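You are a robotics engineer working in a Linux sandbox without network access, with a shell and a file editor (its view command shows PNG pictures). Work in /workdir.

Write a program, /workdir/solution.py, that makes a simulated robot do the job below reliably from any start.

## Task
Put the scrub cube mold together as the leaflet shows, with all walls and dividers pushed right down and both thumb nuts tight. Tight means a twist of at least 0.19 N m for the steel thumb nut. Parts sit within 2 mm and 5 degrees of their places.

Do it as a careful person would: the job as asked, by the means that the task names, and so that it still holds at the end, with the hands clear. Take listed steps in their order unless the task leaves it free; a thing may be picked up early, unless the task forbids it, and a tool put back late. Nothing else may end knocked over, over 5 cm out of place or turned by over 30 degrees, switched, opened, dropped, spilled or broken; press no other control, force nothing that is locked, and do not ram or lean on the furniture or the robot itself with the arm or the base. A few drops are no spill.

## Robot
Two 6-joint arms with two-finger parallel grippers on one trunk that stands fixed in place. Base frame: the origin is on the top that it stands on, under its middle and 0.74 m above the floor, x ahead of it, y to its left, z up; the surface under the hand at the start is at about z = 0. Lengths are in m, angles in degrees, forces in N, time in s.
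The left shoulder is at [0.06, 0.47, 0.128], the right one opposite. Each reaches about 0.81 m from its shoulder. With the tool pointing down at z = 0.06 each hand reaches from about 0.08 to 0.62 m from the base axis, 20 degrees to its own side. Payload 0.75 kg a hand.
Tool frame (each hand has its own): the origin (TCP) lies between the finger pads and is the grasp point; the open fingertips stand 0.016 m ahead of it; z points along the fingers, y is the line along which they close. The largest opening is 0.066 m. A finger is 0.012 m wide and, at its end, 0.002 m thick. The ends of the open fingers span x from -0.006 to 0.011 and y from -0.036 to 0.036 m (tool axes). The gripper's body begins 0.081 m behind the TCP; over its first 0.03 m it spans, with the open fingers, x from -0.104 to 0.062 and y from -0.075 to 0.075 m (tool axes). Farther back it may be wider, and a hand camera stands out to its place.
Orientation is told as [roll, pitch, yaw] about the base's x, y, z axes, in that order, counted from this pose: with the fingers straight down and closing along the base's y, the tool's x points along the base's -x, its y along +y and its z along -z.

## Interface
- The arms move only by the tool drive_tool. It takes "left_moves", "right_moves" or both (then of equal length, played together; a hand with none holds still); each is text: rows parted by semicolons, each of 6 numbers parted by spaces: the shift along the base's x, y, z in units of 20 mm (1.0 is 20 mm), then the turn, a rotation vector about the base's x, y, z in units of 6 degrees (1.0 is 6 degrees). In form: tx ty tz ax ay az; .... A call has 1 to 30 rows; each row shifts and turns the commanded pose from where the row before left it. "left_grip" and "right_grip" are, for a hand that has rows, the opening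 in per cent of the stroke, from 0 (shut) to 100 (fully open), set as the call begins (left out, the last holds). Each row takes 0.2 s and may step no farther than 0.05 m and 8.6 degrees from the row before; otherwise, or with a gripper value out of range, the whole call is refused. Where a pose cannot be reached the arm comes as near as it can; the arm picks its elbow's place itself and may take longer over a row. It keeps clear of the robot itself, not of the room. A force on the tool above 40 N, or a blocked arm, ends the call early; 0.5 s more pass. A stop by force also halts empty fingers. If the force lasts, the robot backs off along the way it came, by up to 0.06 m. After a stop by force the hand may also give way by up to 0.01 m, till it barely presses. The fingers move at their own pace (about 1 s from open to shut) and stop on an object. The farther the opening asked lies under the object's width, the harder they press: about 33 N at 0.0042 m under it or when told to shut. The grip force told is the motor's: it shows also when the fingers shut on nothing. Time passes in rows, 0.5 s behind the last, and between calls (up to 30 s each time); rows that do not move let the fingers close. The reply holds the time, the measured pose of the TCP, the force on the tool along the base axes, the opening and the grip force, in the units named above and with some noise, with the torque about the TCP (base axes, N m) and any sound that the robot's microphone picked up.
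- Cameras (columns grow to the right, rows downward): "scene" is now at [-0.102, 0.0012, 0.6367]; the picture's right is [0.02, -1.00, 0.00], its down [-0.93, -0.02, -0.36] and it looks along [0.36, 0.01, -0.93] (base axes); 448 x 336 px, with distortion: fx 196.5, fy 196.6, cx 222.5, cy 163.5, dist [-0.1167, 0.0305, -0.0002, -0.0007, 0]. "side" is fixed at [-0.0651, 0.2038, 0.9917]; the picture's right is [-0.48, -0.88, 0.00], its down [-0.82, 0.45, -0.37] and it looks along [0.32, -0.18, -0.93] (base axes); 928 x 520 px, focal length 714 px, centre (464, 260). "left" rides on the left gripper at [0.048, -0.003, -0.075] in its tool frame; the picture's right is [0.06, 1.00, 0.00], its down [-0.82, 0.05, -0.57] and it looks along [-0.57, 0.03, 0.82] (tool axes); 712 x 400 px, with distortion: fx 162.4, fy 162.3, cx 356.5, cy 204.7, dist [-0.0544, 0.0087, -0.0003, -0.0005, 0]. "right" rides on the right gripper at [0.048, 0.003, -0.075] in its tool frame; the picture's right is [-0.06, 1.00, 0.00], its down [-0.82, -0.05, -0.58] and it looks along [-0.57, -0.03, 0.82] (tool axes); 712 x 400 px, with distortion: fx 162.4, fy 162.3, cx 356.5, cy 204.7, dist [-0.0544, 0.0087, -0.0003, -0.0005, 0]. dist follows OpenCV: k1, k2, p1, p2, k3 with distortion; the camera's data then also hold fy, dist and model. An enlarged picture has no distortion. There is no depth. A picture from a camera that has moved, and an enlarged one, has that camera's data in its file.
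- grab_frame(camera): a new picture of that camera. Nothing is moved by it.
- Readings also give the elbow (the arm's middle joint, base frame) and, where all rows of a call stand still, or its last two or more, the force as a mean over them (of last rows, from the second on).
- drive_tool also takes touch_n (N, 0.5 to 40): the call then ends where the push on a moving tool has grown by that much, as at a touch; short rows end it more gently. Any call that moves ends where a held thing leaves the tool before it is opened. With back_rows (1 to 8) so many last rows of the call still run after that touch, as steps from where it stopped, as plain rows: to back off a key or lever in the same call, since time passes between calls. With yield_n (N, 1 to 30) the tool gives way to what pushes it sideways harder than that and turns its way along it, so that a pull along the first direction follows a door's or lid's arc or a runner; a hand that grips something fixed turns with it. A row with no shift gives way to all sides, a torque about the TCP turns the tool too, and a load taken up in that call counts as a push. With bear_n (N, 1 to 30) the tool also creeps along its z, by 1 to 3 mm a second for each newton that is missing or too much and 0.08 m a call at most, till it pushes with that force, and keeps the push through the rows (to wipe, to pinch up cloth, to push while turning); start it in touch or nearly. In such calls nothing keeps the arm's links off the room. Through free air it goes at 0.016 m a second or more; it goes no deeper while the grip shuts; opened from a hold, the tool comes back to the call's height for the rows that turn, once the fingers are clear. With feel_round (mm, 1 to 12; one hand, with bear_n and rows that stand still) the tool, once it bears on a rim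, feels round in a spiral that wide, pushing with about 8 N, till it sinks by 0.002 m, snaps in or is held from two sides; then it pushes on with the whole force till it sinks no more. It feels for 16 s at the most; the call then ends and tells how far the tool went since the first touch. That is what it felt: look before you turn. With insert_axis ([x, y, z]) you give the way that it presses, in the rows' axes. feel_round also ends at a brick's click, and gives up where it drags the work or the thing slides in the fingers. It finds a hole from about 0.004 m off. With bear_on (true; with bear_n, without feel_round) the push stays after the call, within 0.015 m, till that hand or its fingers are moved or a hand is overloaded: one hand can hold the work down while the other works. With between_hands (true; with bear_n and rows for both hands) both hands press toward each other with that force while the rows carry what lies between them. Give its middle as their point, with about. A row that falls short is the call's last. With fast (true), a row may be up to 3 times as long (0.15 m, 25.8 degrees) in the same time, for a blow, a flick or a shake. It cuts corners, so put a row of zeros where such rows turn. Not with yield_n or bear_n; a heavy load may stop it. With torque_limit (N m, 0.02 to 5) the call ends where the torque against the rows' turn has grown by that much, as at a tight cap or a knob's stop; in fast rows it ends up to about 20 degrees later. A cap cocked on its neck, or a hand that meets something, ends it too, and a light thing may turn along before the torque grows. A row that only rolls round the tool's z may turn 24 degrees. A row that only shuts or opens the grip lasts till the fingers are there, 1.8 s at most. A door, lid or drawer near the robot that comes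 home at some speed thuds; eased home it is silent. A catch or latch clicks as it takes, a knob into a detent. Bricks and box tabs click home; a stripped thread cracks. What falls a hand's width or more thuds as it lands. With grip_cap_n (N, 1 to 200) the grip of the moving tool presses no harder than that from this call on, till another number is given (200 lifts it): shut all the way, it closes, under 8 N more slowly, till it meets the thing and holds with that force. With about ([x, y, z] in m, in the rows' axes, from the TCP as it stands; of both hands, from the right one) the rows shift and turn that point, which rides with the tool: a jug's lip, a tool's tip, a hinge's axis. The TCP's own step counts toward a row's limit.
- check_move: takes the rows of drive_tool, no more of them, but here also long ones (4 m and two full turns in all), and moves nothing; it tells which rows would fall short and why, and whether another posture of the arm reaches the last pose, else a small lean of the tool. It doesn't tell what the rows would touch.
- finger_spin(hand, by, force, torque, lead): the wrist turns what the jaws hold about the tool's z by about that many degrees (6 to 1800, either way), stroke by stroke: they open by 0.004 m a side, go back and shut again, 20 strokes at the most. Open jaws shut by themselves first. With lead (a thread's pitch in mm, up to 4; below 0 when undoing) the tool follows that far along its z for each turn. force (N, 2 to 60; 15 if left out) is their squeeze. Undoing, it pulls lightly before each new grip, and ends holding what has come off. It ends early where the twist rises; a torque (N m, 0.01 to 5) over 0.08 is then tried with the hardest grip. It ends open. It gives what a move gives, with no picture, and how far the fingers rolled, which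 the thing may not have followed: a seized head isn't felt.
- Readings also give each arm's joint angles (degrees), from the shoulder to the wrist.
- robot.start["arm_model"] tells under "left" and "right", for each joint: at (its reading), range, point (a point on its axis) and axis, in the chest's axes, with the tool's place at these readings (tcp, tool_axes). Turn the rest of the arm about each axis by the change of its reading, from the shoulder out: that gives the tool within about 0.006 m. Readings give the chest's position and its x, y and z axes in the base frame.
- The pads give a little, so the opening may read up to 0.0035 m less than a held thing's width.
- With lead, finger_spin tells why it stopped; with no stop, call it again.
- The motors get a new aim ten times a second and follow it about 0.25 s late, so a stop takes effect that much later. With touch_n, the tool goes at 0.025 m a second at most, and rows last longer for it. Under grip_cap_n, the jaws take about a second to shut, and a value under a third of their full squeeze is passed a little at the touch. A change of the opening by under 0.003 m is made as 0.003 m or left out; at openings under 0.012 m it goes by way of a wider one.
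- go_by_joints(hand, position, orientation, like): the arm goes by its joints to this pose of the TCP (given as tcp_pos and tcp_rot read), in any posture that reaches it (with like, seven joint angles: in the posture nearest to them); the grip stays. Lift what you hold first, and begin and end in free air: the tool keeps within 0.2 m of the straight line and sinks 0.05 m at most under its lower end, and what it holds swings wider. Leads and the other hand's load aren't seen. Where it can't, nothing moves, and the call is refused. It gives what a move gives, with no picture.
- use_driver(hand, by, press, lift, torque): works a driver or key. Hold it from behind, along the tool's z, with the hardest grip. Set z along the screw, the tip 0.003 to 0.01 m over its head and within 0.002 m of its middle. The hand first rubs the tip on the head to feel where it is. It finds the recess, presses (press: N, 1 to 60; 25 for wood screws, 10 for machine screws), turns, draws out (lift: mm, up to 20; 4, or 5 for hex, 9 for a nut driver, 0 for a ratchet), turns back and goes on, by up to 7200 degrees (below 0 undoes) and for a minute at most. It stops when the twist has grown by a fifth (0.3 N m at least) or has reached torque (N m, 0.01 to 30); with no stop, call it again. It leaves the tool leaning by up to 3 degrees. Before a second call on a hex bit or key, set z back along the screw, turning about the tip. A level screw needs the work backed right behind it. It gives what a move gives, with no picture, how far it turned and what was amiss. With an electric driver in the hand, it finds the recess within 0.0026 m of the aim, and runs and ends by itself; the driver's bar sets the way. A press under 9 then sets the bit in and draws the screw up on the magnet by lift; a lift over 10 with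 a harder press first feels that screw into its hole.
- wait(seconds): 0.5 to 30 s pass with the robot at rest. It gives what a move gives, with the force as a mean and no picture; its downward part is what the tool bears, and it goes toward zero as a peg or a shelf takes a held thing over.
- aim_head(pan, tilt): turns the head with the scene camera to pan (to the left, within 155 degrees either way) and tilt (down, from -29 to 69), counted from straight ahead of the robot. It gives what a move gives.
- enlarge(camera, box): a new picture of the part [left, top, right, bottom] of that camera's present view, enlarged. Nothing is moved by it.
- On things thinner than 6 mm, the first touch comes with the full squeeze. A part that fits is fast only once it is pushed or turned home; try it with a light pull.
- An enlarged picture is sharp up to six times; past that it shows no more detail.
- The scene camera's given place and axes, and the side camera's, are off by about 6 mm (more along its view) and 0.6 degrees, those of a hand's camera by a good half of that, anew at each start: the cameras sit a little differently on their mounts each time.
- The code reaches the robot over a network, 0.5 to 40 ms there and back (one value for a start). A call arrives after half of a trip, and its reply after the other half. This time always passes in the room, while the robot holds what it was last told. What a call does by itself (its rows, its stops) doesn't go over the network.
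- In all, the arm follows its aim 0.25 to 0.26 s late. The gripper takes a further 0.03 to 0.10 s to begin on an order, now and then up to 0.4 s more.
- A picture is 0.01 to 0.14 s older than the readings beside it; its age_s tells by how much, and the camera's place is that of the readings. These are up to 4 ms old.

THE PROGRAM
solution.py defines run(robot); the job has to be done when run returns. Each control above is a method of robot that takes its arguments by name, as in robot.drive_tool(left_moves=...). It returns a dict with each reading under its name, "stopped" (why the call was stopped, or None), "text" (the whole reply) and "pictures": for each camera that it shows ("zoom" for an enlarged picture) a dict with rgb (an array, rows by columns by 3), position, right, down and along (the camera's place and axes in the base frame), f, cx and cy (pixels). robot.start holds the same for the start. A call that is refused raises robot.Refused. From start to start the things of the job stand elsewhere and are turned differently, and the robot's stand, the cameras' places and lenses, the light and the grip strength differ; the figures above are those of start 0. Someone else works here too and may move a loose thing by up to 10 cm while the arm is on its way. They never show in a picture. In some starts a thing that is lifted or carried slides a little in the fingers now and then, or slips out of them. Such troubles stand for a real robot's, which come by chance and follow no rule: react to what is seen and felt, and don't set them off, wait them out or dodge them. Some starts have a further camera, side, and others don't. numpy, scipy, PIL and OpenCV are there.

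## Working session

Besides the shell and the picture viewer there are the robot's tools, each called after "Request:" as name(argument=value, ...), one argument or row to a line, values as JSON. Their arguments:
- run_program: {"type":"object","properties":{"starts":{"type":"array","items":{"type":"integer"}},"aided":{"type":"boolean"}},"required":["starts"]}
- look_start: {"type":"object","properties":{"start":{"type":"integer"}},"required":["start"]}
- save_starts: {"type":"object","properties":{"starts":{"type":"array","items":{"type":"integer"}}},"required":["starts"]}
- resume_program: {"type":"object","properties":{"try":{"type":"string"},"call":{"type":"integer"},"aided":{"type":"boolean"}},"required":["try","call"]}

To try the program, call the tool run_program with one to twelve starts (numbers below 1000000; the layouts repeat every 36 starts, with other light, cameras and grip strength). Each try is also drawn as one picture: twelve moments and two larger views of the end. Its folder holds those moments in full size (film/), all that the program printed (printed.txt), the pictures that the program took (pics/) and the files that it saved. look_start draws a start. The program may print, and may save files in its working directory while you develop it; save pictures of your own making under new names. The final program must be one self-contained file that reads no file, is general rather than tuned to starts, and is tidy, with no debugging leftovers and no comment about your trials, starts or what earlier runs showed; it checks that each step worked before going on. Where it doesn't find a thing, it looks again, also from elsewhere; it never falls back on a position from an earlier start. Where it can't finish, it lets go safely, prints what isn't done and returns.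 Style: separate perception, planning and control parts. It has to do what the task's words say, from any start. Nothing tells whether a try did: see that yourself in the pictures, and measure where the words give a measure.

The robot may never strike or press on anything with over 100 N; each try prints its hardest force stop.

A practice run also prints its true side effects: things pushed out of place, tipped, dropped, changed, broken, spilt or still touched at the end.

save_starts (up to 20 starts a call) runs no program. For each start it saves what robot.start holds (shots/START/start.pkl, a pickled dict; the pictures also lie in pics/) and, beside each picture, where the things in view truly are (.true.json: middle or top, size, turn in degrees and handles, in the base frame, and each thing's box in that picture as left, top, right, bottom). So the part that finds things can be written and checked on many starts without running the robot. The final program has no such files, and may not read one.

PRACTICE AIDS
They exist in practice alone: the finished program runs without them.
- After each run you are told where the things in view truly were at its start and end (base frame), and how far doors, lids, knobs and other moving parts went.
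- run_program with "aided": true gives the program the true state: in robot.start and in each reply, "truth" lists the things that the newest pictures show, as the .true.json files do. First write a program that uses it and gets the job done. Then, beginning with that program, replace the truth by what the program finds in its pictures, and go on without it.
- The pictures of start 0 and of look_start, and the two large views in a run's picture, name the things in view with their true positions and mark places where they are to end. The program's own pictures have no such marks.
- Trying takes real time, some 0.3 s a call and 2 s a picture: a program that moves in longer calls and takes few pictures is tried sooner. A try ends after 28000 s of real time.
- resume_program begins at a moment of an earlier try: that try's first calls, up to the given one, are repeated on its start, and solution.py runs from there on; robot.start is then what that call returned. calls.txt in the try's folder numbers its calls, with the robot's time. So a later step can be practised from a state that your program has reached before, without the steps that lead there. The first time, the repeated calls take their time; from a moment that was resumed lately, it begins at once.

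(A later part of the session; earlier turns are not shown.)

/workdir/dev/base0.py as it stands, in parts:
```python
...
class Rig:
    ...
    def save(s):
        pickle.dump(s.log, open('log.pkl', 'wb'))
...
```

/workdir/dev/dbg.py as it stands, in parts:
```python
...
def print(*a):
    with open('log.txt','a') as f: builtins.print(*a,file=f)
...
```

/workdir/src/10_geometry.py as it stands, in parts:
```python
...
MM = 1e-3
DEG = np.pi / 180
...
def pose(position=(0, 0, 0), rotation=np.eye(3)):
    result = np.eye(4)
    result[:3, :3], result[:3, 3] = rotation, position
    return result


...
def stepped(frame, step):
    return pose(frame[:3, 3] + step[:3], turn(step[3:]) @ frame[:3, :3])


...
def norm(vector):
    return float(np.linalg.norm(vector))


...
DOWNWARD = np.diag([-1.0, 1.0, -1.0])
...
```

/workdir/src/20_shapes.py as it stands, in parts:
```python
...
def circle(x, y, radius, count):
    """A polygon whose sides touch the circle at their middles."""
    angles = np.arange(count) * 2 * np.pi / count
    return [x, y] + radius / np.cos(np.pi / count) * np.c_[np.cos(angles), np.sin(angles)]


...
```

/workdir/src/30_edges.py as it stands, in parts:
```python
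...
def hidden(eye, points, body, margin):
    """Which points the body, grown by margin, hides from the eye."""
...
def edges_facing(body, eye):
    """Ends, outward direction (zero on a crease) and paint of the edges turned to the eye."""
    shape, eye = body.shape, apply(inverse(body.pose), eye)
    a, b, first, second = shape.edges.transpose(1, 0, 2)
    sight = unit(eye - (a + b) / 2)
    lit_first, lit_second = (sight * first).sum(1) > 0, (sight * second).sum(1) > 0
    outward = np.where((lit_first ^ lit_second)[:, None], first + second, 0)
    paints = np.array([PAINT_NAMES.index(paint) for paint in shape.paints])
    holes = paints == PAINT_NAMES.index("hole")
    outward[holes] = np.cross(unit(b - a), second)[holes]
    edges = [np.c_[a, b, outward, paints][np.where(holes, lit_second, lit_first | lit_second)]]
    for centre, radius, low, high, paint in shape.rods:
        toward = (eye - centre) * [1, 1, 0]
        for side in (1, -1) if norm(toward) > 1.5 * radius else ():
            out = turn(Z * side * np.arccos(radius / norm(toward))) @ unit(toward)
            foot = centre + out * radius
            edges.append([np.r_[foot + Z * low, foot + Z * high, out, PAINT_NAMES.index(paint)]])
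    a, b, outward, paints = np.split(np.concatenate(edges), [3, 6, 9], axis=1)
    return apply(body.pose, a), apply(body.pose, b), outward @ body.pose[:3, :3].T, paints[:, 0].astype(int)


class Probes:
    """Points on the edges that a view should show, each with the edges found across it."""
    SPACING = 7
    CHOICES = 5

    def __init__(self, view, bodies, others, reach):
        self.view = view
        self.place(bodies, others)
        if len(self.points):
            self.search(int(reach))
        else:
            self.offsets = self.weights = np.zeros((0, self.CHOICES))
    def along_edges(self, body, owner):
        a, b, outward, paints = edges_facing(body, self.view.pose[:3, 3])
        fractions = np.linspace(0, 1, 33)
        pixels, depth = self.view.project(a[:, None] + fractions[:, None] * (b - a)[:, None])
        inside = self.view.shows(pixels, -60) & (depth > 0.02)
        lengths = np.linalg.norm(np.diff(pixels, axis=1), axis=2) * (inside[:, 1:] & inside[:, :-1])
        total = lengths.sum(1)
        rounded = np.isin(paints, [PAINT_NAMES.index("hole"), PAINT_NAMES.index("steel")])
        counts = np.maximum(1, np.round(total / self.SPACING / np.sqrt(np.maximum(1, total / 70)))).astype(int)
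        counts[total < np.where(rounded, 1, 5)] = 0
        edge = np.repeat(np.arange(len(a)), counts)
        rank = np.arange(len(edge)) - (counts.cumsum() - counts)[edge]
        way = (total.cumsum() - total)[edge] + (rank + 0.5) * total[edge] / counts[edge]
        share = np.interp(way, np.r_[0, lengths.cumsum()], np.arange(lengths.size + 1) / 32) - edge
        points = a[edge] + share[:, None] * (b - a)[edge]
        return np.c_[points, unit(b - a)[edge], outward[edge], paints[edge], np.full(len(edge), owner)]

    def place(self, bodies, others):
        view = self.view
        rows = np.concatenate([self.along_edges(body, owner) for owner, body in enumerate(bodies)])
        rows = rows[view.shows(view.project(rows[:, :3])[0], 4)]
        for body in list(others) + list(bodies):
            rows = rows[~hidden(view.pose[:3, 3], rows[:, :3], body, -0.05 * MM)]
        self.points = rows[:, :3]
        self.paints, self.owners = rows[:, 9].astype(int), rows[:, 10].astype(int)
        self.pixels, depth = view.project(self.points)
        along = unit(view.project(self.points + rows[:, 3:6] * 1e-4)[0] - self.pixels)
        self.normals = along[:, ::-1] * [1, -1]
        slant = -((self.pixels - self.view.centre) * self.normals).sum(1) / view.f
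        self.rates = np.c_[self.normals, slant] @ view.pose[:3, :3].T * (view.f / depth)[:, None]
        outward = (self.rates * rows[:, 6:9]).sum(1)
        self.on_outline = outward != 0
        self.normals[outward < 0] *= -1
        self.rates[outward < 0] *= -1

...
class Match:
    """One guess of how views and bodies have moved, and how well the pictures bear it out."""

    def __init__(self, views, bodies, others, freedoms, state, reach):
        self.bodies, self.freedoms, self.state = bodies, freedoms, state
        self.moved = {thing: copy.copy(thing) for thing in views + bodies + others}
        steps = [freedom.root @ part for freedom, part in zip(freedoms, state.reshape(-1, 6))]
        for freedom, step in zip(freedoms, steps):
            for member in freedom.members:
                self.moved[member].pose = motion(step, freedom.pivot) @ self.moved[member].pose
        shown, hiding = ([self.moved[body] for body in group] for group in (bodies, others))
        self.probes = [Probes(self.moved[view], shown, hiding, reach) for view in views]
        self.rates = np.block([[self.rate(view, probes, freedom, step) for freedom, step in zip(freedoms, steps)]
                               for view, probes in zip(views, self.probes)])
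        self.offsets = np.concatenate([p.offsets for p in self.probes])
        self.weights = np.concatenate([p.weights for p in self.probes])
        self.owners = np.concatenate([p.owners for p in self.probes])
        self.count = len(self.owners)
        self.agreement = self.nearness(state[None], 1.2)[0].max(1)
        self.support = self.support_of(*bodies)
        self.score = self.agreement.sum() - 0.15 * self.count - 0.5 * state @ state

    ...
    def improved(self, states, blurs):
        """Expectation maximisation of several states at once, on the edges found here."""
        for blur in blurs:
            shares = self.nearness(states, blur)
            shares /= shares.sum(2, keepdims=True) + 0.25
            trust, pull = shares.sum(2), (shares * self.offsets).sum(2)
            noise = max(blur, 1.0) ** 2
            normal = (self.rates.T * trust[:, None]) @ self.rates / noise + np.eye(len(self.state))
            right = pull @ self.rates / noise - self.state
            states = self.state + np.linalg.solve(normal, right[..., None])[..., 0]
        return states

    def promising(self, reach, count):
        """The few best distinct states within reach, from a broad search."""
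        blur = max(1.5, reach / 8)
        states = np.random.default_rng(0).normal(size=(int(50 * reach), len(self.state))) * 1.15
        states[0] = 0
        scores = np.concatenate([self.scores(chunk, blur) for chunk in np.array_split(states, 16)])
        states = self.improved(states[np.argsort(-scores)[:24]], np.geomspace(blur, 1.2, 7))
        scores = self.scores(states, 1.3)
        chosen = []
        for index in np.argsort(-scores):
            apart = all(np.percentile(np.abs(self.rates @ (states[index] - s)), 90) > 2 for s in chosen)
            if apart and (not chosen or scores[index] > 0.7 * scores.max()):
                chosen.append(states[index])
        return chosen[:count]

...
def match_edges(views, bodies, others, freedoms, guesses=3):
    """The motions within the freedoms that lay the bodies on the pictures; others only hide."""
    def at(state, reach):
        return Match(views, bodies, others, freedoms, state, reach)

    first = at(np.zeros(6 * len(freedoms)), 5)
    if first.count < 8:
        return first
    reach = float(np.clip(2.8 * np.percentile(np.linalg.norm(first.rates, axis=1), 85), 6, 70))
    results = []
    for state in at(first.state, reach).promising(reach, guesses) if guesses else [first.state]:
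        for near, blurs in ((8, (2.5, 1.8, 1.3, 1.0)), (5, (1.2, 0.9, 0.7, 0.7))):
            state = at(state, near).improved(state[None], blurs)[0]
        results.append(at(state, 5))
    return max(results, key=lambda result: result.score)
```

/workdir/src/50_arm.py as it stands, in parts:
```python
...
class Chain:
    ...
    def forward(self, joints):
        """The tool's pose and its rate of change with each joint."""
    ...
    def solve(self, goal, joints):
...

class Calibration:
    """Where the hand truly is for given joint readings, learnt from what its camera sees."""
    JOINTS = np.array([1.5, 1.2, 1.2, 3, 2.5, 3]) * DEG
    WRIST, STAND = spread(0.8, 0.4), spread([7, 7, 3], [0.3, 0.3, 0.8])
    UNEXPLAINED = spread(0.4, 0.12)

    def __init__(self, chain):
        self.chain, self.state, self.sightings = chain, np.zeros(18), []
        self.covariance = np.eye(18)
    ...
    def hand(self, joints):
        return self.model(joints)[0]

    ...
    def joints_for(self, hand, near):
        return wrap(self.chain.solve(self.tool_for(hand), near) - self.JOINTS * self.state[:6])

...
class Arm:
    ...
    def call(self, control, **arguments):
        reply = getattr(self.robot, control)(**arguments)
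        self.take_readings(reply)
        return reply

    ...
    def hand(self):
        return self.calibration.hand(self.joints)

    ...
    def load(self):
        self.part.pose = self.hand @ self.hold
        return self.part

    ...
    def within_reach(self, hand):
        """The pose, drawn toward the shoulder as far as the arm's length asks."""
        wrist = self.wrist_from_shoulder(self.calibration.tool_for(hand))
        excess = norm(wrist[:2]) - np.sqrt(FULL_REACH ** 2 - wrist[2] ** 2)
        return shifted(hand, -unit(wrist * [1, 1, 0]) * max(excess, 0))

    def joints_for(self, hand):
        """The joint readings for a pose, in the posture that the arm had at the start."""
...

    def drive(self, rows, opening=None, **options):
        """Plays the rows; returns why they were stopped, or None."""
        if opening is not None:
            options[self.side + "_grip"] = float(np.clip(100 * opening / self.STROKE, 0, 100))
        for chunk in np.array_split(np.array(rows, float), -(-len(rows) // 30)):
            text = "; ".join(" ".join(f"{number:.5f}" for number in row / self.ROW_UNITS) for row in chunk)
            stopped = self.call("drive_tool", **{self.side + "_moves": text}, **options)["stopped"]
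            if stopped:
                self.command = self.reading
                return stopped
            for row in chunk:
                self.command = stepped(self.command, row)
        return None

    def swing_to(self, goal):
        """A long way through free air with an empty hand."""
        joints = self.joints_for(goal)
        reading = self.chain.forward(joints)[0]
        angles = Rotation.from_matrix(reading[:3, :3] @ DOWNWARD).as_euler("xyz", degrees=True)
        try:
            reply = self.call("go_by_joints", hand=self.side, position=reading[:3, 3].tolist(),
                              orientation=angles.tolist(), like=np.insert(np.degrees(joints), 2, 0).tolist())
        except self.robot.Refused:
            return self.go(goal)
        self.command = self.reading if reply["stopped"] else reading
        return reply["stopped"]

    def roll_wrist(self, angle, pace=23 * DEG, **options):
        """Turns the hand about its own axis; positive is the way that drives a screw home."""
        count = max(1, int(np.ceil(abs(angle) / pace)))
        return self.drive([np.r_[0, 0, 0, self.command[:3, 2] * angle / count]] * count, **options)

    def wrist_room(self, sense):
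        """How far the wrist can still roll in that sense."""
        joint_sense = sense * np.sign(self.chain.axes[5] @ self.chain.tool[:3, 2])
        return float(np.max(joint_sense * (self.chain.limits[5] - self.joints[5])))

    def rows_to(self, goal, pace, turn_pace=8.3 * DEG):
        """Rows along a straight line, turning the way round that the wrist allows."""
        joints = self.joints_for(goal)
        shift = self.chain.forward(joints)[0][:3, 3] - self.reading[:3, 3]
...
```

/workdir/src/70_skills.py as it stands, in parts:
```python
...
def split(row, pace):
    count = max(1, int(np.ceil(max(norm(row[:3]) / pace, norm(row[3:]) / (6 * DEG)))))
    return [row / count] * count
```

View /tmp/a.png

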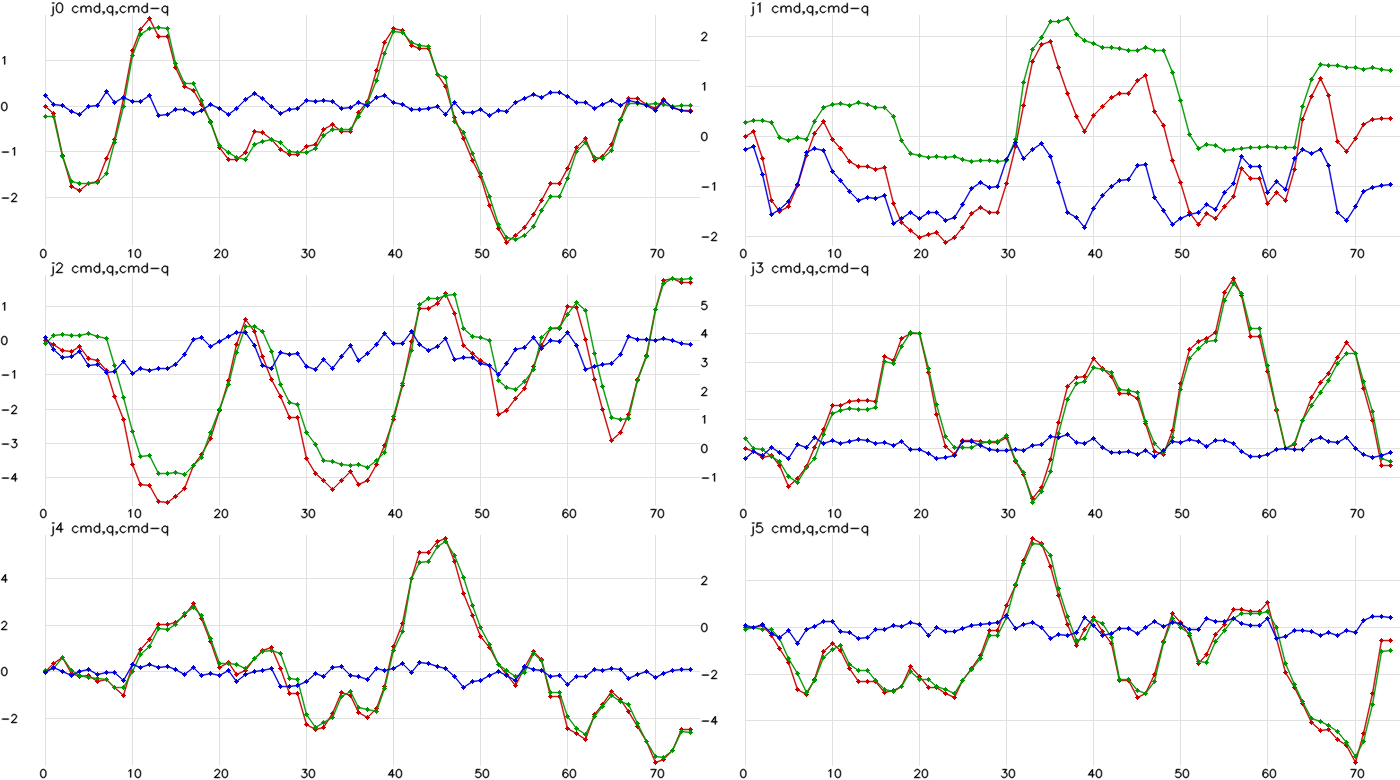

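```bash
cd /workdir; cat > dev/f2.py <<'EOF'
import pickle,sys,numpy as np,cv2
from scipy.optimize import least_squares
from plot import plot
np.set_printoptions(precision=2,suppress=True,linewidth=200)
ims=[]; S=[[] for _ in range(6)]
for s in (1,3,4):
  L=pickle.load(open(f'/workdir/runs/018_start{s}/fr.pkl','rb'))
  for side in ('left','right'):
    for ph in (0,1):
        R=[r for r in L if r[0]==side and r[1]==ph]
        c=np.degrees([r[3] for r in R]); q=np.degrees([r[4] for r in R]); tau=np.array([r[6].T@r[5] for r in R])
        out=[]
        for i in range(6):
            u=c[1:,i]-q[:-1,i]; dq=np.diff(q[:,i])
            f=lambda p:(u-p[0])-np.clip(u-p[0],-p[1],p[1])-dq
            r=least_squares(f,[np.mean(c[:,i]-q[:,i]),.3],loss='soft_l1',f_scale=.1); k=np.polyfit(c[:,i]-q[:,i],tau[:,i],1)
            out.append((*r.x,r.fun.std(),k[0],-k[1]/k[0],(np.polyval(k,c[:,i]-q[:,i])-tau[:,i]).std()/abs(k[0])))
            S[i]+=list(zip((u-r.x[0])/r.x[1],(c[1:,i]-q[1:,i]-r.x[0])/r.x[1]))
        out=np.array(out); print(s,side[0],ph,q.mean(0)[1:3].round(),'sag',out[:,0],'d',out[:,1],'res',out[:,2]); print('          k',out[:,3],'zero',out[:,4],'res',out[:,5])
for i in range(6):
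    im=np.full((300,460,3),255,np.uint8); cv2.line(im,(0,150),(460,150),(200,200,200)); cv2.line(im,(230,0),(230,300),(200,200,200))
    for y in (-1,1): cv2.line(im,(0,150+60*y),(460,150+60*y),(200,200,200))
    for a,b in S[i]: cv2.circle(im,(int(230+a*40),int(150-b*60)),1,(0,0,200),-1)
    ims.append(im)
cv2.imwrite('/tmp/a.png',np.vstack([np.hstack(ims[i:i+3]) for i in (0,3)]))
EOF
cd dev; python3 f2.py
```

```text
1 l 0 [12. 92.] sag [ 0.03 -0.96 -0.37  0.04 -0.04 -0.  ] d [0.13 0.69 0.39 0.21 0.19 0.24] res [0.07 0.06 0.13 0.12 0.16 0.15]
          k [-0.5  -0.56 -5.58 -0.37 -1.14 -0.06] zero [-0.01 -0.19 -0.39  0.04 -0.4  -0.06] res [0.53 1.67 0.23 0.34 1.22 0.46]
1 l 1 [-12. 121.] sag [-0.   -0.55 -0.45  0.03 -0.05 -0.01] d [0.19 0.49 0.43 0.18 0.21 0.24] res [0.09 0.07 0.09 0.11 0.15 0.18]
          k [-0.48 -0.59 -4.54 -0.37 -1.51 -0.03] zero [ 0.02 -0.04 -0.45  0.07 -0.17  0.02] res [0.33 1.06 0.17 0.39 0.65 0.98]
1 r 0 [  3. 104.] sag [ 0.04 -0.77 -0.4  -0.03 -0.07  0.06] d [0.15 0.62 0.41 0.23 0.25 0.21] res [0.08 0.07 0.14 0.13 0.17 0.16]
          k [-0.37 -0.53 -5.05 -0.38 -2.07 -0.03] zero [ 0.06 -0.09 -0.42 -0.02 -0.12 -0.03] res [0.55 1.44 0.23 0.29 0.57 1.06]
1 r 1 [44. 42.] sag [-0.03 -1.23 -0.6  -0.03  0.07 -0.03] d [0.1  0.76 0.15 0.2  0.32 0.2 ] res [0.07 0.08 0.27 0.12 0.25 0.13]
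          k [-0.39 -0.07 -2.2  -0.4  -3.33 -0.05] zero [ 0.19  6.21 -0.68  0.02 -0.08 -0.05] res [ 0.79 22.91  1.25  0.32  0.66  0.51]
3 l 0 [12. 92.] sag [-0.01 -0.96 -0.4   0.01 -0.03  0.03] d [0.2  0.69 0.44 0.14 0.28 0.19] res [0.09 0.08 0.15 0.13 0.15 0.15]
          k [-0.56 -0.51 -4.71 -0.47 -0.45 -0.05] zero [-0.02 -0.09 -0.46  0.06 -0.86 -0.05] res [0.43 1.67 0.31 0.29 3.34 0.58]
3 l 1 [-12. 121.] sag [-0.01 -0.53 -0.46 -0.01 -0.06  0.02] d [0.17 0.57 0.44 0.17 0.27 0.19] res [0.11 0.07 0.11 0.13 0.14 0.2 ]
          k [-0.51 -0.4  -4.8  -0.31 -1.65 -0.03] zero [ 0.04  0.15 -0.42  0.07 -0.07  0.04] res [0.35 1.62 0.18 0.49 0.64 0.98]
3 r 0 [  3. 104.] sag [-0.01 -0.72 -0.49 -0.    0.03 -0.01] d [0.14 0.61 0.43 0.17 0.21 0.24] res [0.09 0.08 0.13 0.13 0.16 0.14]
          k [-0.41 -0.57 -4.18 -0.21 -0.48 -0.03] zero [ 0.02 -0.17 -0.44 -0.   -0.02 -0.01] res [0.38 1.2  0.27 0.53 2.55 1.03]
3 r 1 [44. 41.] sag [-0.03 -1.32 -0.48  0.   -0.02 -0.06] d [0.1  0.82 0.33 0.15 0.25 0.23] res [0.09 0.13 0.44 0.12 0.29 0.13]
          k [-0.63 -0.23 -1.07 -0.23 -1.16 -0.06] zero [-0.02  0.92 -0.41 -0.04 -0.33  0.05] res [0.42 6.61 2.33 0.5  1.82 0.43]
4 l 0 [12. 92.] sag [ 0.01 -0.97 -0.36  0.05 -0.07  0.04] d [0.16 0.7  0.56 0.17 0.25 0.23] res [0.1  0.07 0.12 0.14 0.15 0.17]
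          k [-0.53 -0.34 -4.83 -0.42 -0.22 -0.04] zero [-0.17  0.45 -0.41  0.01 -1.7   0.06] res [0.42 2.9  0.21 0.29 6.91 0.6 ]
4 l 1 [-12. 121.] sag [ 0.03 -0.46 -0.46  0.02 -0.1  -0.01] d [0.13 0.59 0.49 0.18 0.2  0.2 ] res [0.13 0.11 0.1  0.12 0.14 0.21]
          k [-0.47 -0.34 -4.47 -0.27 -2.5  -0.02] zero [ 0.11  0.27 -0.43  0.13 -0.13  0.18] res [0.32 2.17 0.22 0.49 0.37 2.01]
4 r 0 [  3. 104.] sag [ 0.03 -0.75 -0.47  0.03 -0.04  0.04] d [0.17 0.61 0.36 0.14 0.31 0.21] res [0.09 0.07 0.15 0.12 0.18 0.19]
          k [-0.5  -0.8  -4.82 -0.4  -1.79 -0.05] zero [ 0.   -0.27 -0.44 -0.04 -0.14  0.03] res [0.37 0.97 0.26 0.29 0.68 0.63]
4 r 1 [44. 41.] sag [ 0.   -1.2  -0.56 -0.04  0.1  -0.03] d [0.15 0.76 0.31 0.16 0.24 0.18] res [0.07 0.11 0.38 0.12 0.27 0.13]
          k [-0.89  0.03 -0.62 -0.31 -3.2  -0.09] zero [  0.   -15.72  -0.65  -0.04  -0.07   0.01] res [ 0.3  49.62  4.54  0.4   0.67  0.23]
```

View /tmp/a.png

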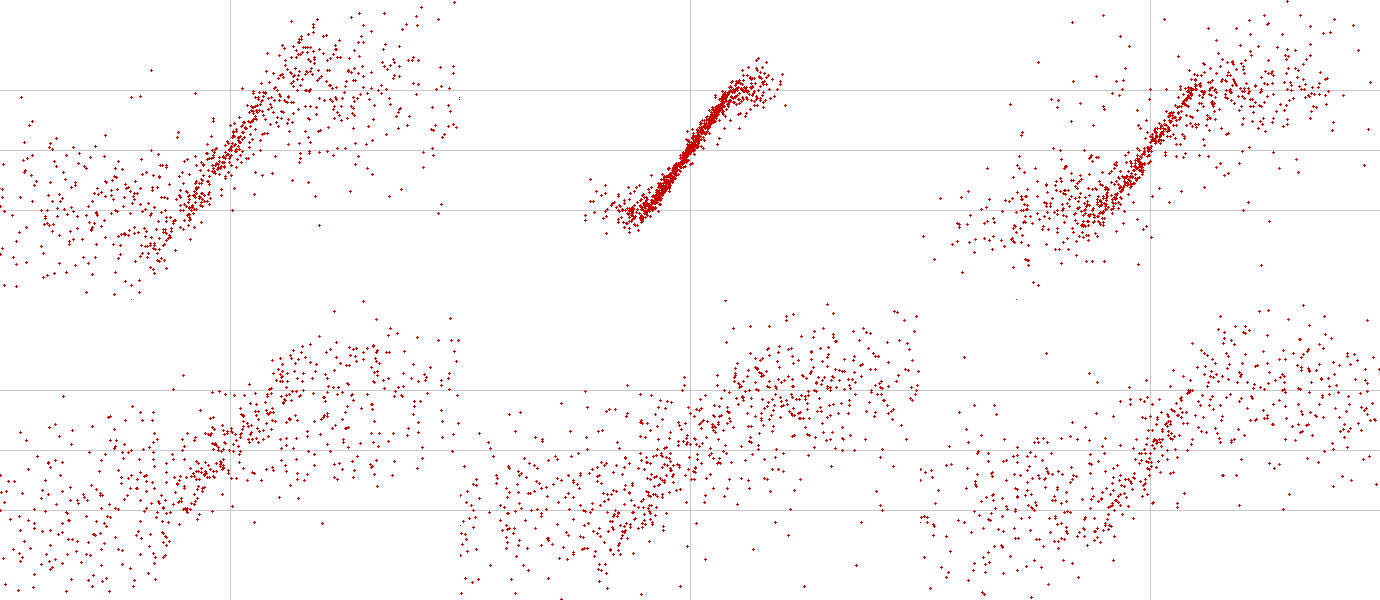

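```bash
cd /workdir; cat > dev/f3.py <<'EOF'
import pickle,sys,numpy as np,cv2
from scipy.optimize import least_squares
np.set_printoptions(precision=2,suppress=True,linewidth=200)
S=[[] for _ in range(6)]
for s in (1,3,4):
  L=pickle.load(open(f'/workdir/runs/018_start{s}/fr.pkl','rb'))
  for side in ('left','right'):
    for ph in (0,1):
        R=[r for r in L if r[0]==side and r[1]==ph]
        c=np.degrees([r[3] for r in R]); q=np.degrees([r[4] for r in R]); W=np.array([r[5] for r in R]); J=R[30][6]; q2=np.degrees([r[7] for r in R])
        res=[];mov=[]
        for i in range(6):
            u=c[1:,i]-q[:-1,i]; dq=np.diff(q[:,i])
            f=lambda p:(u-p[0])-np.clip(u-p[0],-p[1],p[1])-dq
            r=least_squares(f,[np.mean(c[:,i]-q[:,i]),.3],loss='soft_l1',f_scale=.1); res.append(-r.fun)
            if not(side=='right' and ph==1): S[i]+=list(zip(dq,(c[1:,i]-q[1:,i]-r.x[0])))
        res=np.array(res).T; T=np.radians(res)@J.T/np.r_[[1e-3]*3,[np.pi/180]*3]
        A=np.c_[c-q,np.ones(len(c))]; co=np.linalg.lstsq(A,W,rcond=None)[0]; e=W-A@co
        print(s,side[0],ph,'task res',T.std(0),'wrench res',e.std(0),'q-q2',(q-q2).std(0),'ac',np.array([np.corrcoef(res[1:,i],res[:-1,i])[0,1] for i in range(6)]))
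        if s==1 and ph==0 and side=='left': print(co); print(J.T@co[:6].T); print(J[:3].T@co[:6,:3].T)
ims=[]
for i in range(6):
    im=np.full((300,460,3),255,np.uint8); cv2.line(im,(0,150),(460,150),(200,200,200)); cv2.line(im,(230,0),(230,300),(200,200,200))
    for a,b in S[i]: cv2.circle(im,(int(230+a*150),int(150-b*150)),1,(0,0,200),-1)
    ims.append(im)
cv2.imwrite('/tmp/a.png',np.vstack([np.hstack(ims[i:i+3]) for i in (0,3)]))
EOF
cd dev; python3 f3.py
```

```text
1 l 0 task res [0.4  0.48 0.66 0.13 0.12 0.14] wrench res [1.48 2.01 1.2  0.12 0.1  0.02] q-q2 [0.03 0.04 0.05 0.04 0.05 0.04] ac [-0.   -0.16  0.03 -0.06  0.18  0.01]
[[ 2.77 -1.41  2.72  0.17  0.13 -0.03]
 [-5.35  7.27  1.82 -0.05 -0.05 -0.  ]
 [ 7.18 -9.21  6.23 -0.05 -0.02 -0.  ]
 [-0.34  0.82  0.34  0.25 -0.24 -0.09]
 [ 4.03 -5.72  0.21 -0.5  -0.35  0.02]
 [-1.2   0.88 -0.63 -0.07 -0.12 -0.08]
 [-1.65  2.28  2.87 -0.11 -0.07 -0.  ]]
[[-0.55 -0.04 -0.07 -0.01  0.07  0.26]
 [-0.86 -1.08 -2.38 -0.12 -0.51  0.1 ]
 [-1.34  1.68 -4.96  0.17 -2.46  0.43]
 [-0.27 -0.02 -0.03 -0.39  0.06  0.02]
 [-0.38  1.7  -2.46  0.22 -2.    0.16]
 [-0.03 -0.    0.   -0.11  0.03 -0.08]]
[[-0.58 -0.05 -0.08 -0.1   0.1   0.18]
 [-1.08 -1.01 -2.33 -0.17  0.1   0.23]
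 [-1.56  1.75 -4.91  0.11 -1.86  0.56]
 [-0.27 -0.02 -0.05 -0.04  0.04  0.08]
 [-0.59  1.77 -2.41  0.17 -1.4   0.29]
 [ 0.    0.   -0.    0.   -0.   -0.  ]]
1 l 1 task res [0.53 0.38 0.5  0.1  0.14 0.14] wrench res [1.24 0.86 1.   0.08 0.13 0.02] q-q2 [0.04 0.04 0.04 0.03 0.05 0.05] ac [ 0.08  0.12  0.21 -0.01  0.33  0.08]
1 r 0 task res [0.49 0.51 0.62 0.13 0.13 0.13] wrench res [1.47 1.57 0.97 0.1  0.09 0.03] q-q2 [0.04 0.04 0.05 0.04 0.05 0.05] ac [-0.03  0.13  0.3   0.07 -0.1   0.16]
1 r 1 task res [0.63 0.74 1.34 0.24 0.14 0.14] wrench res [2.76 6.09 2.21 0.17 0.08 0.03] q-q2 [0.03 0.06 0.1  0.04 0.07 0.04] ac [-0.13 -0.12  0.3  -0.11 -0.05 -0.04]
3 l 0 task res [0.61 0.67 0.77 0.16 0.14 0.13] wrench res [1.73 2.27 1.17 0.11 0.1  0.02] q-q2 [0.04 0.04 0.05 0.04 0.05 0.05] ac [ 0.13  0.14  0.37 -0.25  0.02 -0.08]
3 l 1 task res [0.6  0.48 0.51 0.15 0.13 0.15] wrench res [1.67 1.08 0.93 0.09 0.12 0.03] q-q2 [0.04 0.04 0.04 0.05 0.04 0.06] ac [ 0.17 -0.02  0.21  0.23  0.35  0.16]
3 r 0 task res [0.58 0.62 0.59 0.15 0.14 0.12] wrench res [1.42 1.55 0.88 0.1  0.08 0.02] q-q2 [0.04 0.04 0.04 0.04 0.05 0.05] ac [ 0.3  -0.1  -0.08 -0.03  0.08  0.01]
3 r 1 task res [0.64 0.68 2.03 0.21 0.13 0.12] wrench res [2.88 6.39 2.35 0.15 0.08 0.02] q-q2 [0.03 0.07 0.12 0.04 0.09 0.04] ac [-0.09 -0.07  0.16 -0.1   0.01 -0.26]
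4 l 0 task res [0.58 0.53 0.6  0.14 0.13 0.13] wrench res [1.24 1.66 0.87 0.11 0.09 0.02] q-q2 [0.04 0.04 0.05 0.04 0.05 0.04] ac [ 0.2  -0.    0.15 -0.24  0.14  0.02]
4 l 1 task res [0.52 0.56 0.52 0.14 0.15 0.17] wrench res [1.71 1.11 0.94 0.08 0.13 0.02] q-q2 [0.04 0.05 0.04 0.04 0.04 0.05] ac [0.3  0.26 0.03 0.03 0.22 0.  ]
4 r 0 task res [0.53 0.65 0.69 0.15 0.12 0.15] wrench res [1.6  1.71 1.11 0.12 0.1  0.03] q-q2 [0.04 0.04 0.04 0.04 0.04 0.05] ac [-0.12  0.19  0.17 -0.09  0.1   0.04]
4 r 1 task res [0.63 0.68 1.68 0.22 0.15 0.13] wrench res [3.01 6.77 2.46 0.18 0.09 0.02] q-q2 [0.03 0.06 0.12 0.04 0.08 0.04] ac [ 0.14 -0.03  0.27  0.01  0.02 -0.18]
```

View /tmp/a.png

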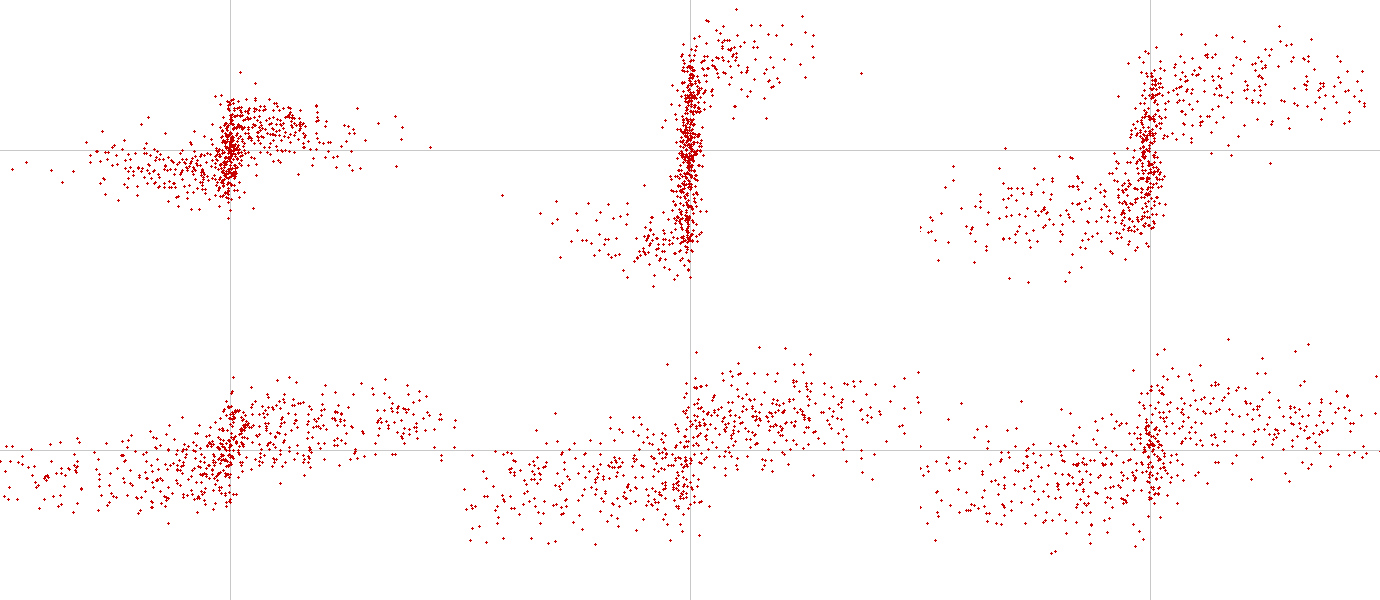

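```bash
cd /workdir; cat > dev/f4.py <<'EOF'
import pickle,sys,numpy as np,cv2
from scipy.optimize import least_squares
np.set_printoptions(precision=2,suppress=True,linewidth=200)
U=np.r_[[1e-3]*3,[np.pi/180]*3]
D=[]
for s in (1,3,4):
  L=pickle.load(open(f'/workdir/runs/018_start{s}/fr.pkl','rb'))
  for side,ph in (('left',0),('left',1),('right',0)):
        R=[r for r in L if r[0]==side and r[1]==ph]
        D.append((np.array([r[3] for r in R]),np.array([r[4] for r in R]),R[30][6]))
def sim(c,J,n,tp,tr,gain=1):
    out=[c[0]]; x=c[0].copy()
    for a,b in zip(c,c[1:]):
        for t in np.linspace(a,b,n+1)[1:]:
            for it in range(30):
                e=J@(t-x)/U
                if np.linalg.norm(e[:3])>tp or np.linalg.norm(e[3:])>tr: x=x+gain*(t-x)
                else: break
        out.append(x.copy())
    return np.array(out)
def fit(c,q):
    c,q=np.degrees(c),np.degrees(q); res=[];P=[]
    for i in range(6):
        u=c[1:,i]-q[:-1,i]; dq=np.diff(q[:,i])
        f=lambda p:(u-p[0])-np.clip(u-p[0],-p[1],p[1])-dq
        r=least_squares(f,[np.mean(c[:,i]-q[:,i]),.3]); res.append(-r.fun); P.append(r.x[1])
    return np.array(res).T,P
E=[];Sd=[]
for c,q,J in D:
    res,_=fit(c,q); E.append(res); Sd.append(np.degrees(np.diff(c,axis=0)))
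print('same commands, other start: corr',[np.round([np.corrcoef(E[k][:,i],E[k+3][:,i])[0,1] for i in range(6)],2) for k in range(3)])
E=np.concatenate(E);Sd=np.concatenate(Sd)
print(np.corrcoef((E*np.sign(Sd)).T)); print(np.corrcoef(E.T))
for n,tp,tr in ((1,0,0),(2,1,.29),(2,1,.57),(2,2,.57),(4,1,.57),(4,2,1.1),(10,1,.57),(2,2,1.1),(4,1.5,.57),(4,2,.57)):
    r=[fit(sim(c,J,n,tp+1e-6,tr+1e-6),q) for c,q,J in D[:6]]
    print(n,tp,tr,np.concatenate([x[0] for x in r]).std(0)*10,np.mean([x[1] for x in r],0))
EOF
cd dev; python3 f4.py
```

```text
same commands, other start: corr [array([ 0.16, -0.09,  0.37,  0.22,  0.17,  0.13]), array([0.13, 0.32, 0.27, 0.25, 0.58, 0.26]), array([0.11, 0.2 , 0.13, 0.09, 0.  , 0.09])]
[[ 1.    0.02  0.    0.01  0.06  0.04]
 [ 0.02  1.    0.1  -0.03  0.03 -0.04]
 [ 0.    0.1   1.    0.13  0.02  0.05]
 [ 0.01 -0.03  0.13  1.   -0.02  0.12]
 [ 0.06  0.03  0.02 -0.02  1.   -0.01]
 [ 0.04 -0.04  0.05  0.12 -0.01  1.  ]]
[[ 1.   -0.01 -0.03 -0.49  0.01  0.55]
 [-0.01  1.   -0.41 -0.02  0.19  0.02]
 [-0.03 -0.41  1.    0.01 -0.52  0.01]
 [-0.49 -0.02  0.01  1.   -0.03 -0.51]
 [ 0.01  0.19 -0.52 -0.03  1.    0.  ]
 [ 0.55  0.02  0.01 -0.51  0.    1.  ]]
1 0 0 [0.89 0.73 1.29 1.24 1.56 1.66] [0.16 0.61 0.42 0.18 0.24 0.22]
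2 1 0.29 [0.89 0.73 1.29 1.24 1.56 1.66] [0.16 0.61 0.42 0.18 0.24 0.22]
2 1 0.57 [0.89 0.73 1.28 1.24 1.56 1.67] [0.16 0.6  0.42 0.18 0.23 0.22]
2 2 0.57 [0.89 0.72 1.28 1.24 1.56 1.67] [0.16 0.6  0.42 0.18 0.23 0.22]
4 1 0.57 [0.89 0.73 1.28 1.24 1.56 1.67] [0.16 0.6  0.42 0.17 0.23 0.22]
4 2 1.1 [0.95 0.73 1.31 1.5  1.79 2.04] [0.14 0.59 0.39 0.14 0.18 0.15]
10 1 0.57 [0.93 0.71 1.28 1.28 1.56 1.85] [0.13 0.58 0.39 0.13 0.19 0.16]
2 2 1.1 [0.89 0.73 1.28 1.32 1.56 1.67] [0.16 0.6  0.42 0.18 0.23 0.22]
4 1.5 0.57 [0.91 0.73 1.3  1.22 1.6  1.72] [0.15 0.6  0.41 0.17 0.22 0.2 ]
4 2 0.57 [0.92 0.73 1.34 1.29 1.65 1.82] [0.15 0.6  0.4  0.16 0.2  0.19]
```

```bash
cd /workdir; mkdir -p old; cp -r src old/src_017; python3 - <<'EOF'
import re
p='src/50_arm.py'; s=open(p).read()
i=s.index('    def drive(self, rows')
s=s[:i]+'''    def drive(self, rows, opening=None, **options):
        """Plays the rows; returns why they were stopped, or None."""
        if opening is not None:
            options[self.side + "_grip"] = float(np.clip(100 * opening / self.STROKE, 0, 100))
        for chunk in np.array_split(np.array(rows, float), -(-len(rows) // 30)):
            text = "; ".join(" ".join(f"{number:.5f}" for number in row / self.ROW_UNITS) for row in chunk)
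            stopped = self.call("drive_tool", **{self.side + "_moves": text}, **options)["stopped"]
            if stopped:
                self.command = self.reading
                return stopped
            for row in chunk:
                self.command = stepped(self.command, row)
        return None

    def follow(self, path, **options):
        """Takes the joints through the path, a row for each of its points."""
        changes = np.diff([self.joints, *path], axis=0)
        aims = [self.command] + [self.chain.forward(at + lead(at, change))[0] for at, change in zip(path, changes)]
        rows = []
        for row in map(step_between, aims, aims[1:]):
            count = int(max(norm(row[:3]) / 0.049, norm(row[3:]) / (8.5 * DEG))) + 1
            rows += [row / count] * count
        return self.drive(rows, **options)

    def straight_path(self, start, end, pace):
        """Joints that take the hand along a straight line, turning the way round that the wrist allows."""
        a, b = (self.chain.forward(joints)[0] for joints in (start, end))
        turns = [self.chain.forward(joints)[0] for joints in np.linspace(start, end, 5)]
        angle = sum(norm(step[3:]) for step in map(step_between, turns, turns[1:]))
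        count = int(max(norm(b[:3, 3] - a[:3, 3]) / pace, angle / (7 * DEG))) + 1
        return [self.chain.solve(pose(position, self.chain.forward(joints)[0][:3, :3]), joints) for position, joints
                in zip(np.linspace(a[:3, 3], b[:3, 3], count + 1)[1:], np.linspace(start, end, count + 1)[1:])]

    def go(self, *goals, pace=0.025, **options):
        """Goes through the goals in straight lines, by pace a row."""
        stops = [self.joints] + [self.joints_for(self.within_reach(goal)) for goal in goals]
        return self.follow([joints for start, end in zip(stops, stops[1:])
                            for joints in self.straight_path(start, end, pace)], **options)

    def swing_to(self, goal):
        """A long way through free air with an empty hand."""
        joints = self.joints_for(self.within_reach(goal))
        aim = self.chain.forward(joints + lead(joints, joints - self.joints))[0]
        angles = Rotation.from_matrix(aim[:3, :3] @ DOWNWARD).as_euler("xyz", degrees=True)
        try:
            reply = self.call("go_by_joints", hand=self.side, position=aim[:3, 3].tolist(),
                              orientation=angles.tolist(), like=np.insert(np.degrees(joints), 2, 0).tolist())
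        except self.robot.Refused:
            return self.go(goal)
        self.command = self.reading if reply["stopped"] else aim
        return reply["stopped"]

    def roll_wrist(self, angle, pace=23 * DEG, **options):
        """Turns the hand about its own axis; positive is the way that drives a screw home."""
        count = max(1, int(np.ceil(abs(angle) / pace)))
        return self.drive([np.r_[0, 0, 0, self.command[:3, 2] * angle / count]] * count, **options)

    def wrist_room(self, sense):
        """How far the wrist can still roll in that sense."""
        joint_sense = sense * np.sign(self.chain.axes[5] @ self.chain.tool[:3, 2])
        return float(np.max(joint_sense * (self.chain.limits[5] - self.joints[5])))

    def rest(self, seconds=0.5):
        self.call("wait", seconds=seconds)

    def set_fingers(self, opening, **options):
        self.drive(np.zeros((1, 6)), opening, **options)


'''
s=s.replace('''class Calibration:''','''def lead(joints, change):
    """How far the motors' aims must lead: the joints sag under the arm's weight and rub against a change."""
    upper_arm, forearm = np.sin(joints[1]), np.sin(joints[1] + joints[2])
    sag = np.array([0, 0.8 * upper_arm + 0.77 * forearm, 0.46 * forearm, 0, 0, 0])
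    friction = np.array([0.16, 0.39, 0.29, 0.18, 0.24, 0.22]) + 0.32 * np.abs(sag)
    return (friction * np.tanh(change / (0.05 * DEG)) - sag) * DEG


class Calibration:''')
open(p,'w').write(s)

p='src/30_edges.py'; s=open(p).read()
s=s.replace('''    lit_first, lit_second = (sight * first).sum(1) > 0, (sight * second).sum(1) > 0
    outward = np.where((lit_first ^ lit_second)[:, None], first + second, 0)
''','''    facing_first, facing_second = (sight * first).sum(1), (sight * second).sum(1)
    outward = np.where((facing_first * facing_second < 0)[:, None], first + second, 0)
''').replace('''[np.where(holes, lit_second, lit_first | lit_second)]]''','''[np.maximum(facing_first * ~holes, facing_second) > 0.05]]''')
s=s.replace('''    SPACING = 7
''','')
s=s.replace('''        counts = np.maximum(1, np.round(total / self.SPACING / np.sqrt(np.maximum(1, total / 70)))).astype(int)
        counts[total < np.where(rounded, 1, 5)] = 0
''','''        counts = np.where(rounded, total > 1, np.round(0.85 * np.sqrt(total)) * (total > 4)).astype(int)
''')
s=s.replace('''            rows = rows[~hidden(view.pose[:3, 3], rows[:, :3], body, -0.05 * MM)]''','''            rows = rows[~hidden(view.pose[:3, 3], rows[:, :3], body, MM if body in others else -0.05 * MM)]''')
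s=s.replace('''    """One guess of how views and bodies have moved, and how well the pictures bear it out."""
''','''    """One guess of how views and bodies have moved, and how well the pictures bear it out.
    The state holds six numbers for each freedom, then one for how far outlines seem swollen."""
''')
s=s.replace("state.reshape(-1, 6))]","state[:-1].reshape(-1, 6))]")
s=s.replace('''                               for view, probes in zip(views, self.probes)])
        self.offsets = np.concatenate([p.offsets for p in self.probes])
''','''                               + [0.4 * probes.on_outline[:, None]] for view, probes in zip(views, self.probes)])
        self.offsets = np.concatenate([p.offsets for p in self.probes]) - self.rates[:, -1:] * state[-1]
''')
s=s.replace("noise = max(blur, 1.0) ** 2","noise = max(blur, 1.4) ** 2")
s=s.replace("first = at(np.zeros(6 * len(freedoms)), 5)","first = at(np.zeros(6 * len(freedoms) + 1), 5)")
s=s.replace("        states[0] = 0\n","        states[0] = states[:, -1] = 0\n")
open(p,'w').write(s)
EOF
cat runs/017_start4/calls.txt | sed -n '498,512p' | cut -c1-160; cat runs/017_start4/pics/503_zoom.json
```

```text
498 438.0 s enlarge
499 439.0 s drive_tool
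500 440.1 s drive_tool
501 441.4 s drive_tool
502 441.4 s enlarge
503 443.8 s drive_tool
504 443.8 s enlarge
505 445.2 s drive_tool
506 445.2 s enlarge
507 446.1 s drive_tool
508 446.1 s enlarge
509 446.9 s drive_tool
510 446.9 s enlarge
511 447.7 s drive_tool
512 447.7 s enlargecat: runs/017_start4/pics/503_zoom.json: No such file or directory
```

```bash
cd /workdir; python3 - <<'EOF'
from PIL import Image
r='runs/017_start4/pics/'
ims=[Image.open(r+'496_zoom.png').crop((320,60,410,260)),Image.open(r+'502_zoom.png').crop((310,70,400,270)),Image.open(r+'502_zoom.png').crop((310,198,400,398)),Image.open(r+'510_zoom.png').crop((240,80,330,280))]
W=Image.new('RGB',(1440,800))
for k,i in enumerate(ims): W.paste(i.resize((360,800),Image.BICUBIC),(360*k,0))
W.save('/tmp/a.png')
EOF
cat runs/017_start4/pics/502_zoom.json
```

```text
Traceback (most recent call last):
  File "<stdin>", line 3, in <module>
FileNotFoundError: [Errno 2] No such file or directory: 'runs/017_start4/pics/496_zoom.png'
cat: runs/017_start4/pics/502_zoom.json: No such file or directory
```

View /tmp/a.png

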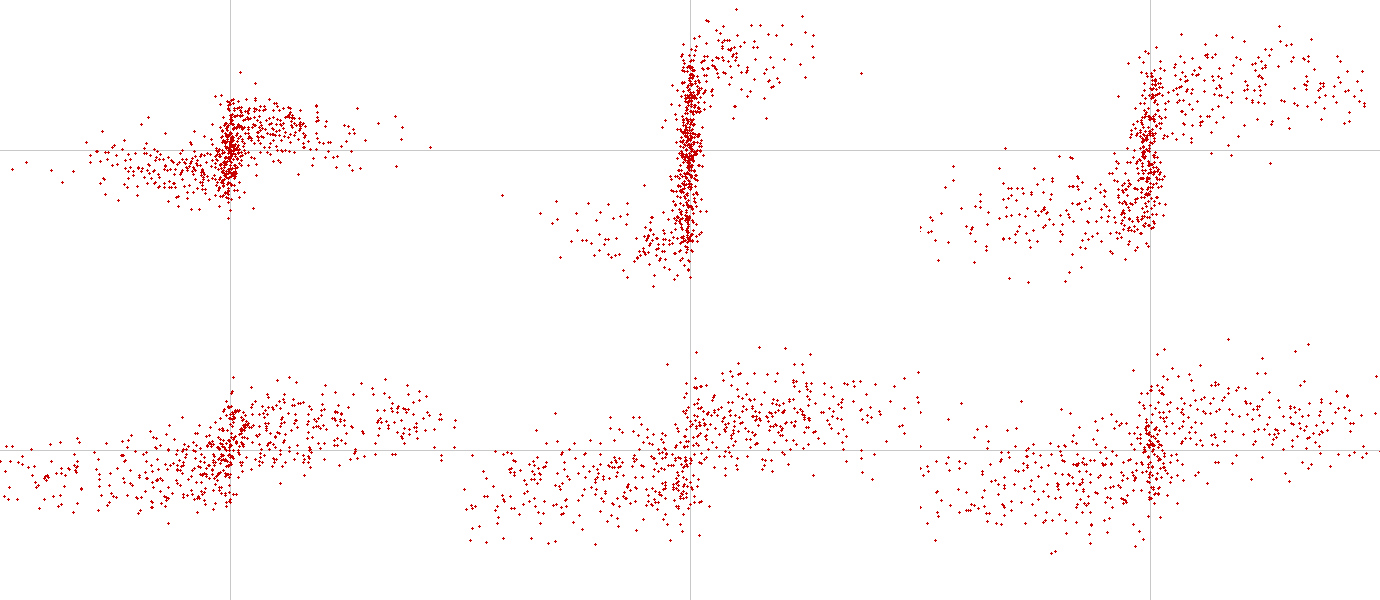

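```bash
cd /workdir; ls runs/017_start4/pics | grep png | tr '\n' ' ' | sed 's/_zoom.png//g' | cut -c1-1300; echo; grep -c enlarge runs/017_start4/calls.txt; tail -2 runs/017_start4/calls.txt; grep -n "def lead\|def follow" src/50_arm.py
```

```text
000_left.png 000_right.png 000_scene.png 000_side.png 004 008 011 015 019 025 028 031 035 039 043 045 047 049 051 056 059 061 063 065 067 069 072 074 076 078 081 083 085 088 090 092 095 097 099 101 104 106 108 110 113 115 117 120 122 124 131 135 137 139 141 146 148 150 152 155 157 159 161 163 165 167 170 172 174 181 184 186 188 190 193 195 200 203 205 207 209 211 213 215 217 220 222 224 230 234 236 238 240 244 247 249 251 253 255 257 259 261 263 265 268 270 272 274 276 278 281 287 290 292 295 299 301 303 305 307 309 311 313 315 318 320 322 324 326 328 330 332 334 336 338 340 342 344 347 349 353 355 357 363 369 374 376 382 387 393 405 409 412 414 416 420 423 425 427 429 431 433 435 439 441 443 449 454 460 465 471 476 478 480 486 491 495 497 499 501 505 507 509 511 513 515 518 520 522 528 531 533 535 537 539 541 545 547 550 552 554 556 558 560 562 564 566 568 570 572 574 576 578 580 582 585 587 589 591 593 595 597 599 601 603 605 607 610 612 614 616 618 620 622 624 626 628 630 632 634 636 638 640 642 644 646 648 650 652 655 657 659 661 663 665 667 669 671 673 675 677 679 681 683 685 687 689 691 692 

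265
644 544.7 s enlarge
645 544.8 s enlarge
36:def lead(joints, change):
178:    def follow(self, path, **options):
```

```bash
cd /workdir; cat >> dev/lib.py <<'EOF'
def zooms(run):
    calls=[int(l.split()[0]) for l in open(f'/workdir/runs/{run}/calls.txt') if 'enlarge' in l]
    files=sorted(glob.glob(f'/workdir/runs/{run}/pics/*_zoom.png'),key=lambda f:int(f.split('/')[-1].split('_')[0]))
    return dict(zip(calls[-len(files):],files))
def picture(f):
    d=json.load(open(f[:-4]+'.json')); d['rgb']=np.array(Image.open(f).convert('RGB')); return d
EOF
cd dev; python3 - <<'EOF'
from lib import *
z=zooms('017_start4'); print([k for k in z if 484<k<512]); print({k:v for k,v in picture(z[502]).items() if k!='rgb'})
ims=[Image.open(z[498]).crop((320,60,410,260)),Image.open(z[502]).crop((310,70,400,270)),Image.open(z[506]).crop((310,198,400,398)),Image.open(z[510]).crop((240,80,330,280))]
W=Image.new('RGB',(1440,800))
for k,i in enumerate(ims): W.paste(i.resize((360,800),Image.BICUBIC),(360*k,0))
W.save('/tmp/b.png')
EOF
```

```text
[485, 488, 490, 492, 494, 496, 498, 502, 504, 506, 508, 510]
{'position': [0.3967, -0.1373, 0.2253], 'right': [0.9845, -0.1604, -0.071], 'down': [-0.1195, -0.9096, 0.398], 'along': [-0.1284, -0.3834, -0.9147], 'f': 196.0, 'cx': 363.6, 'cy': 266.1, 'age_s': 0.039}
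```

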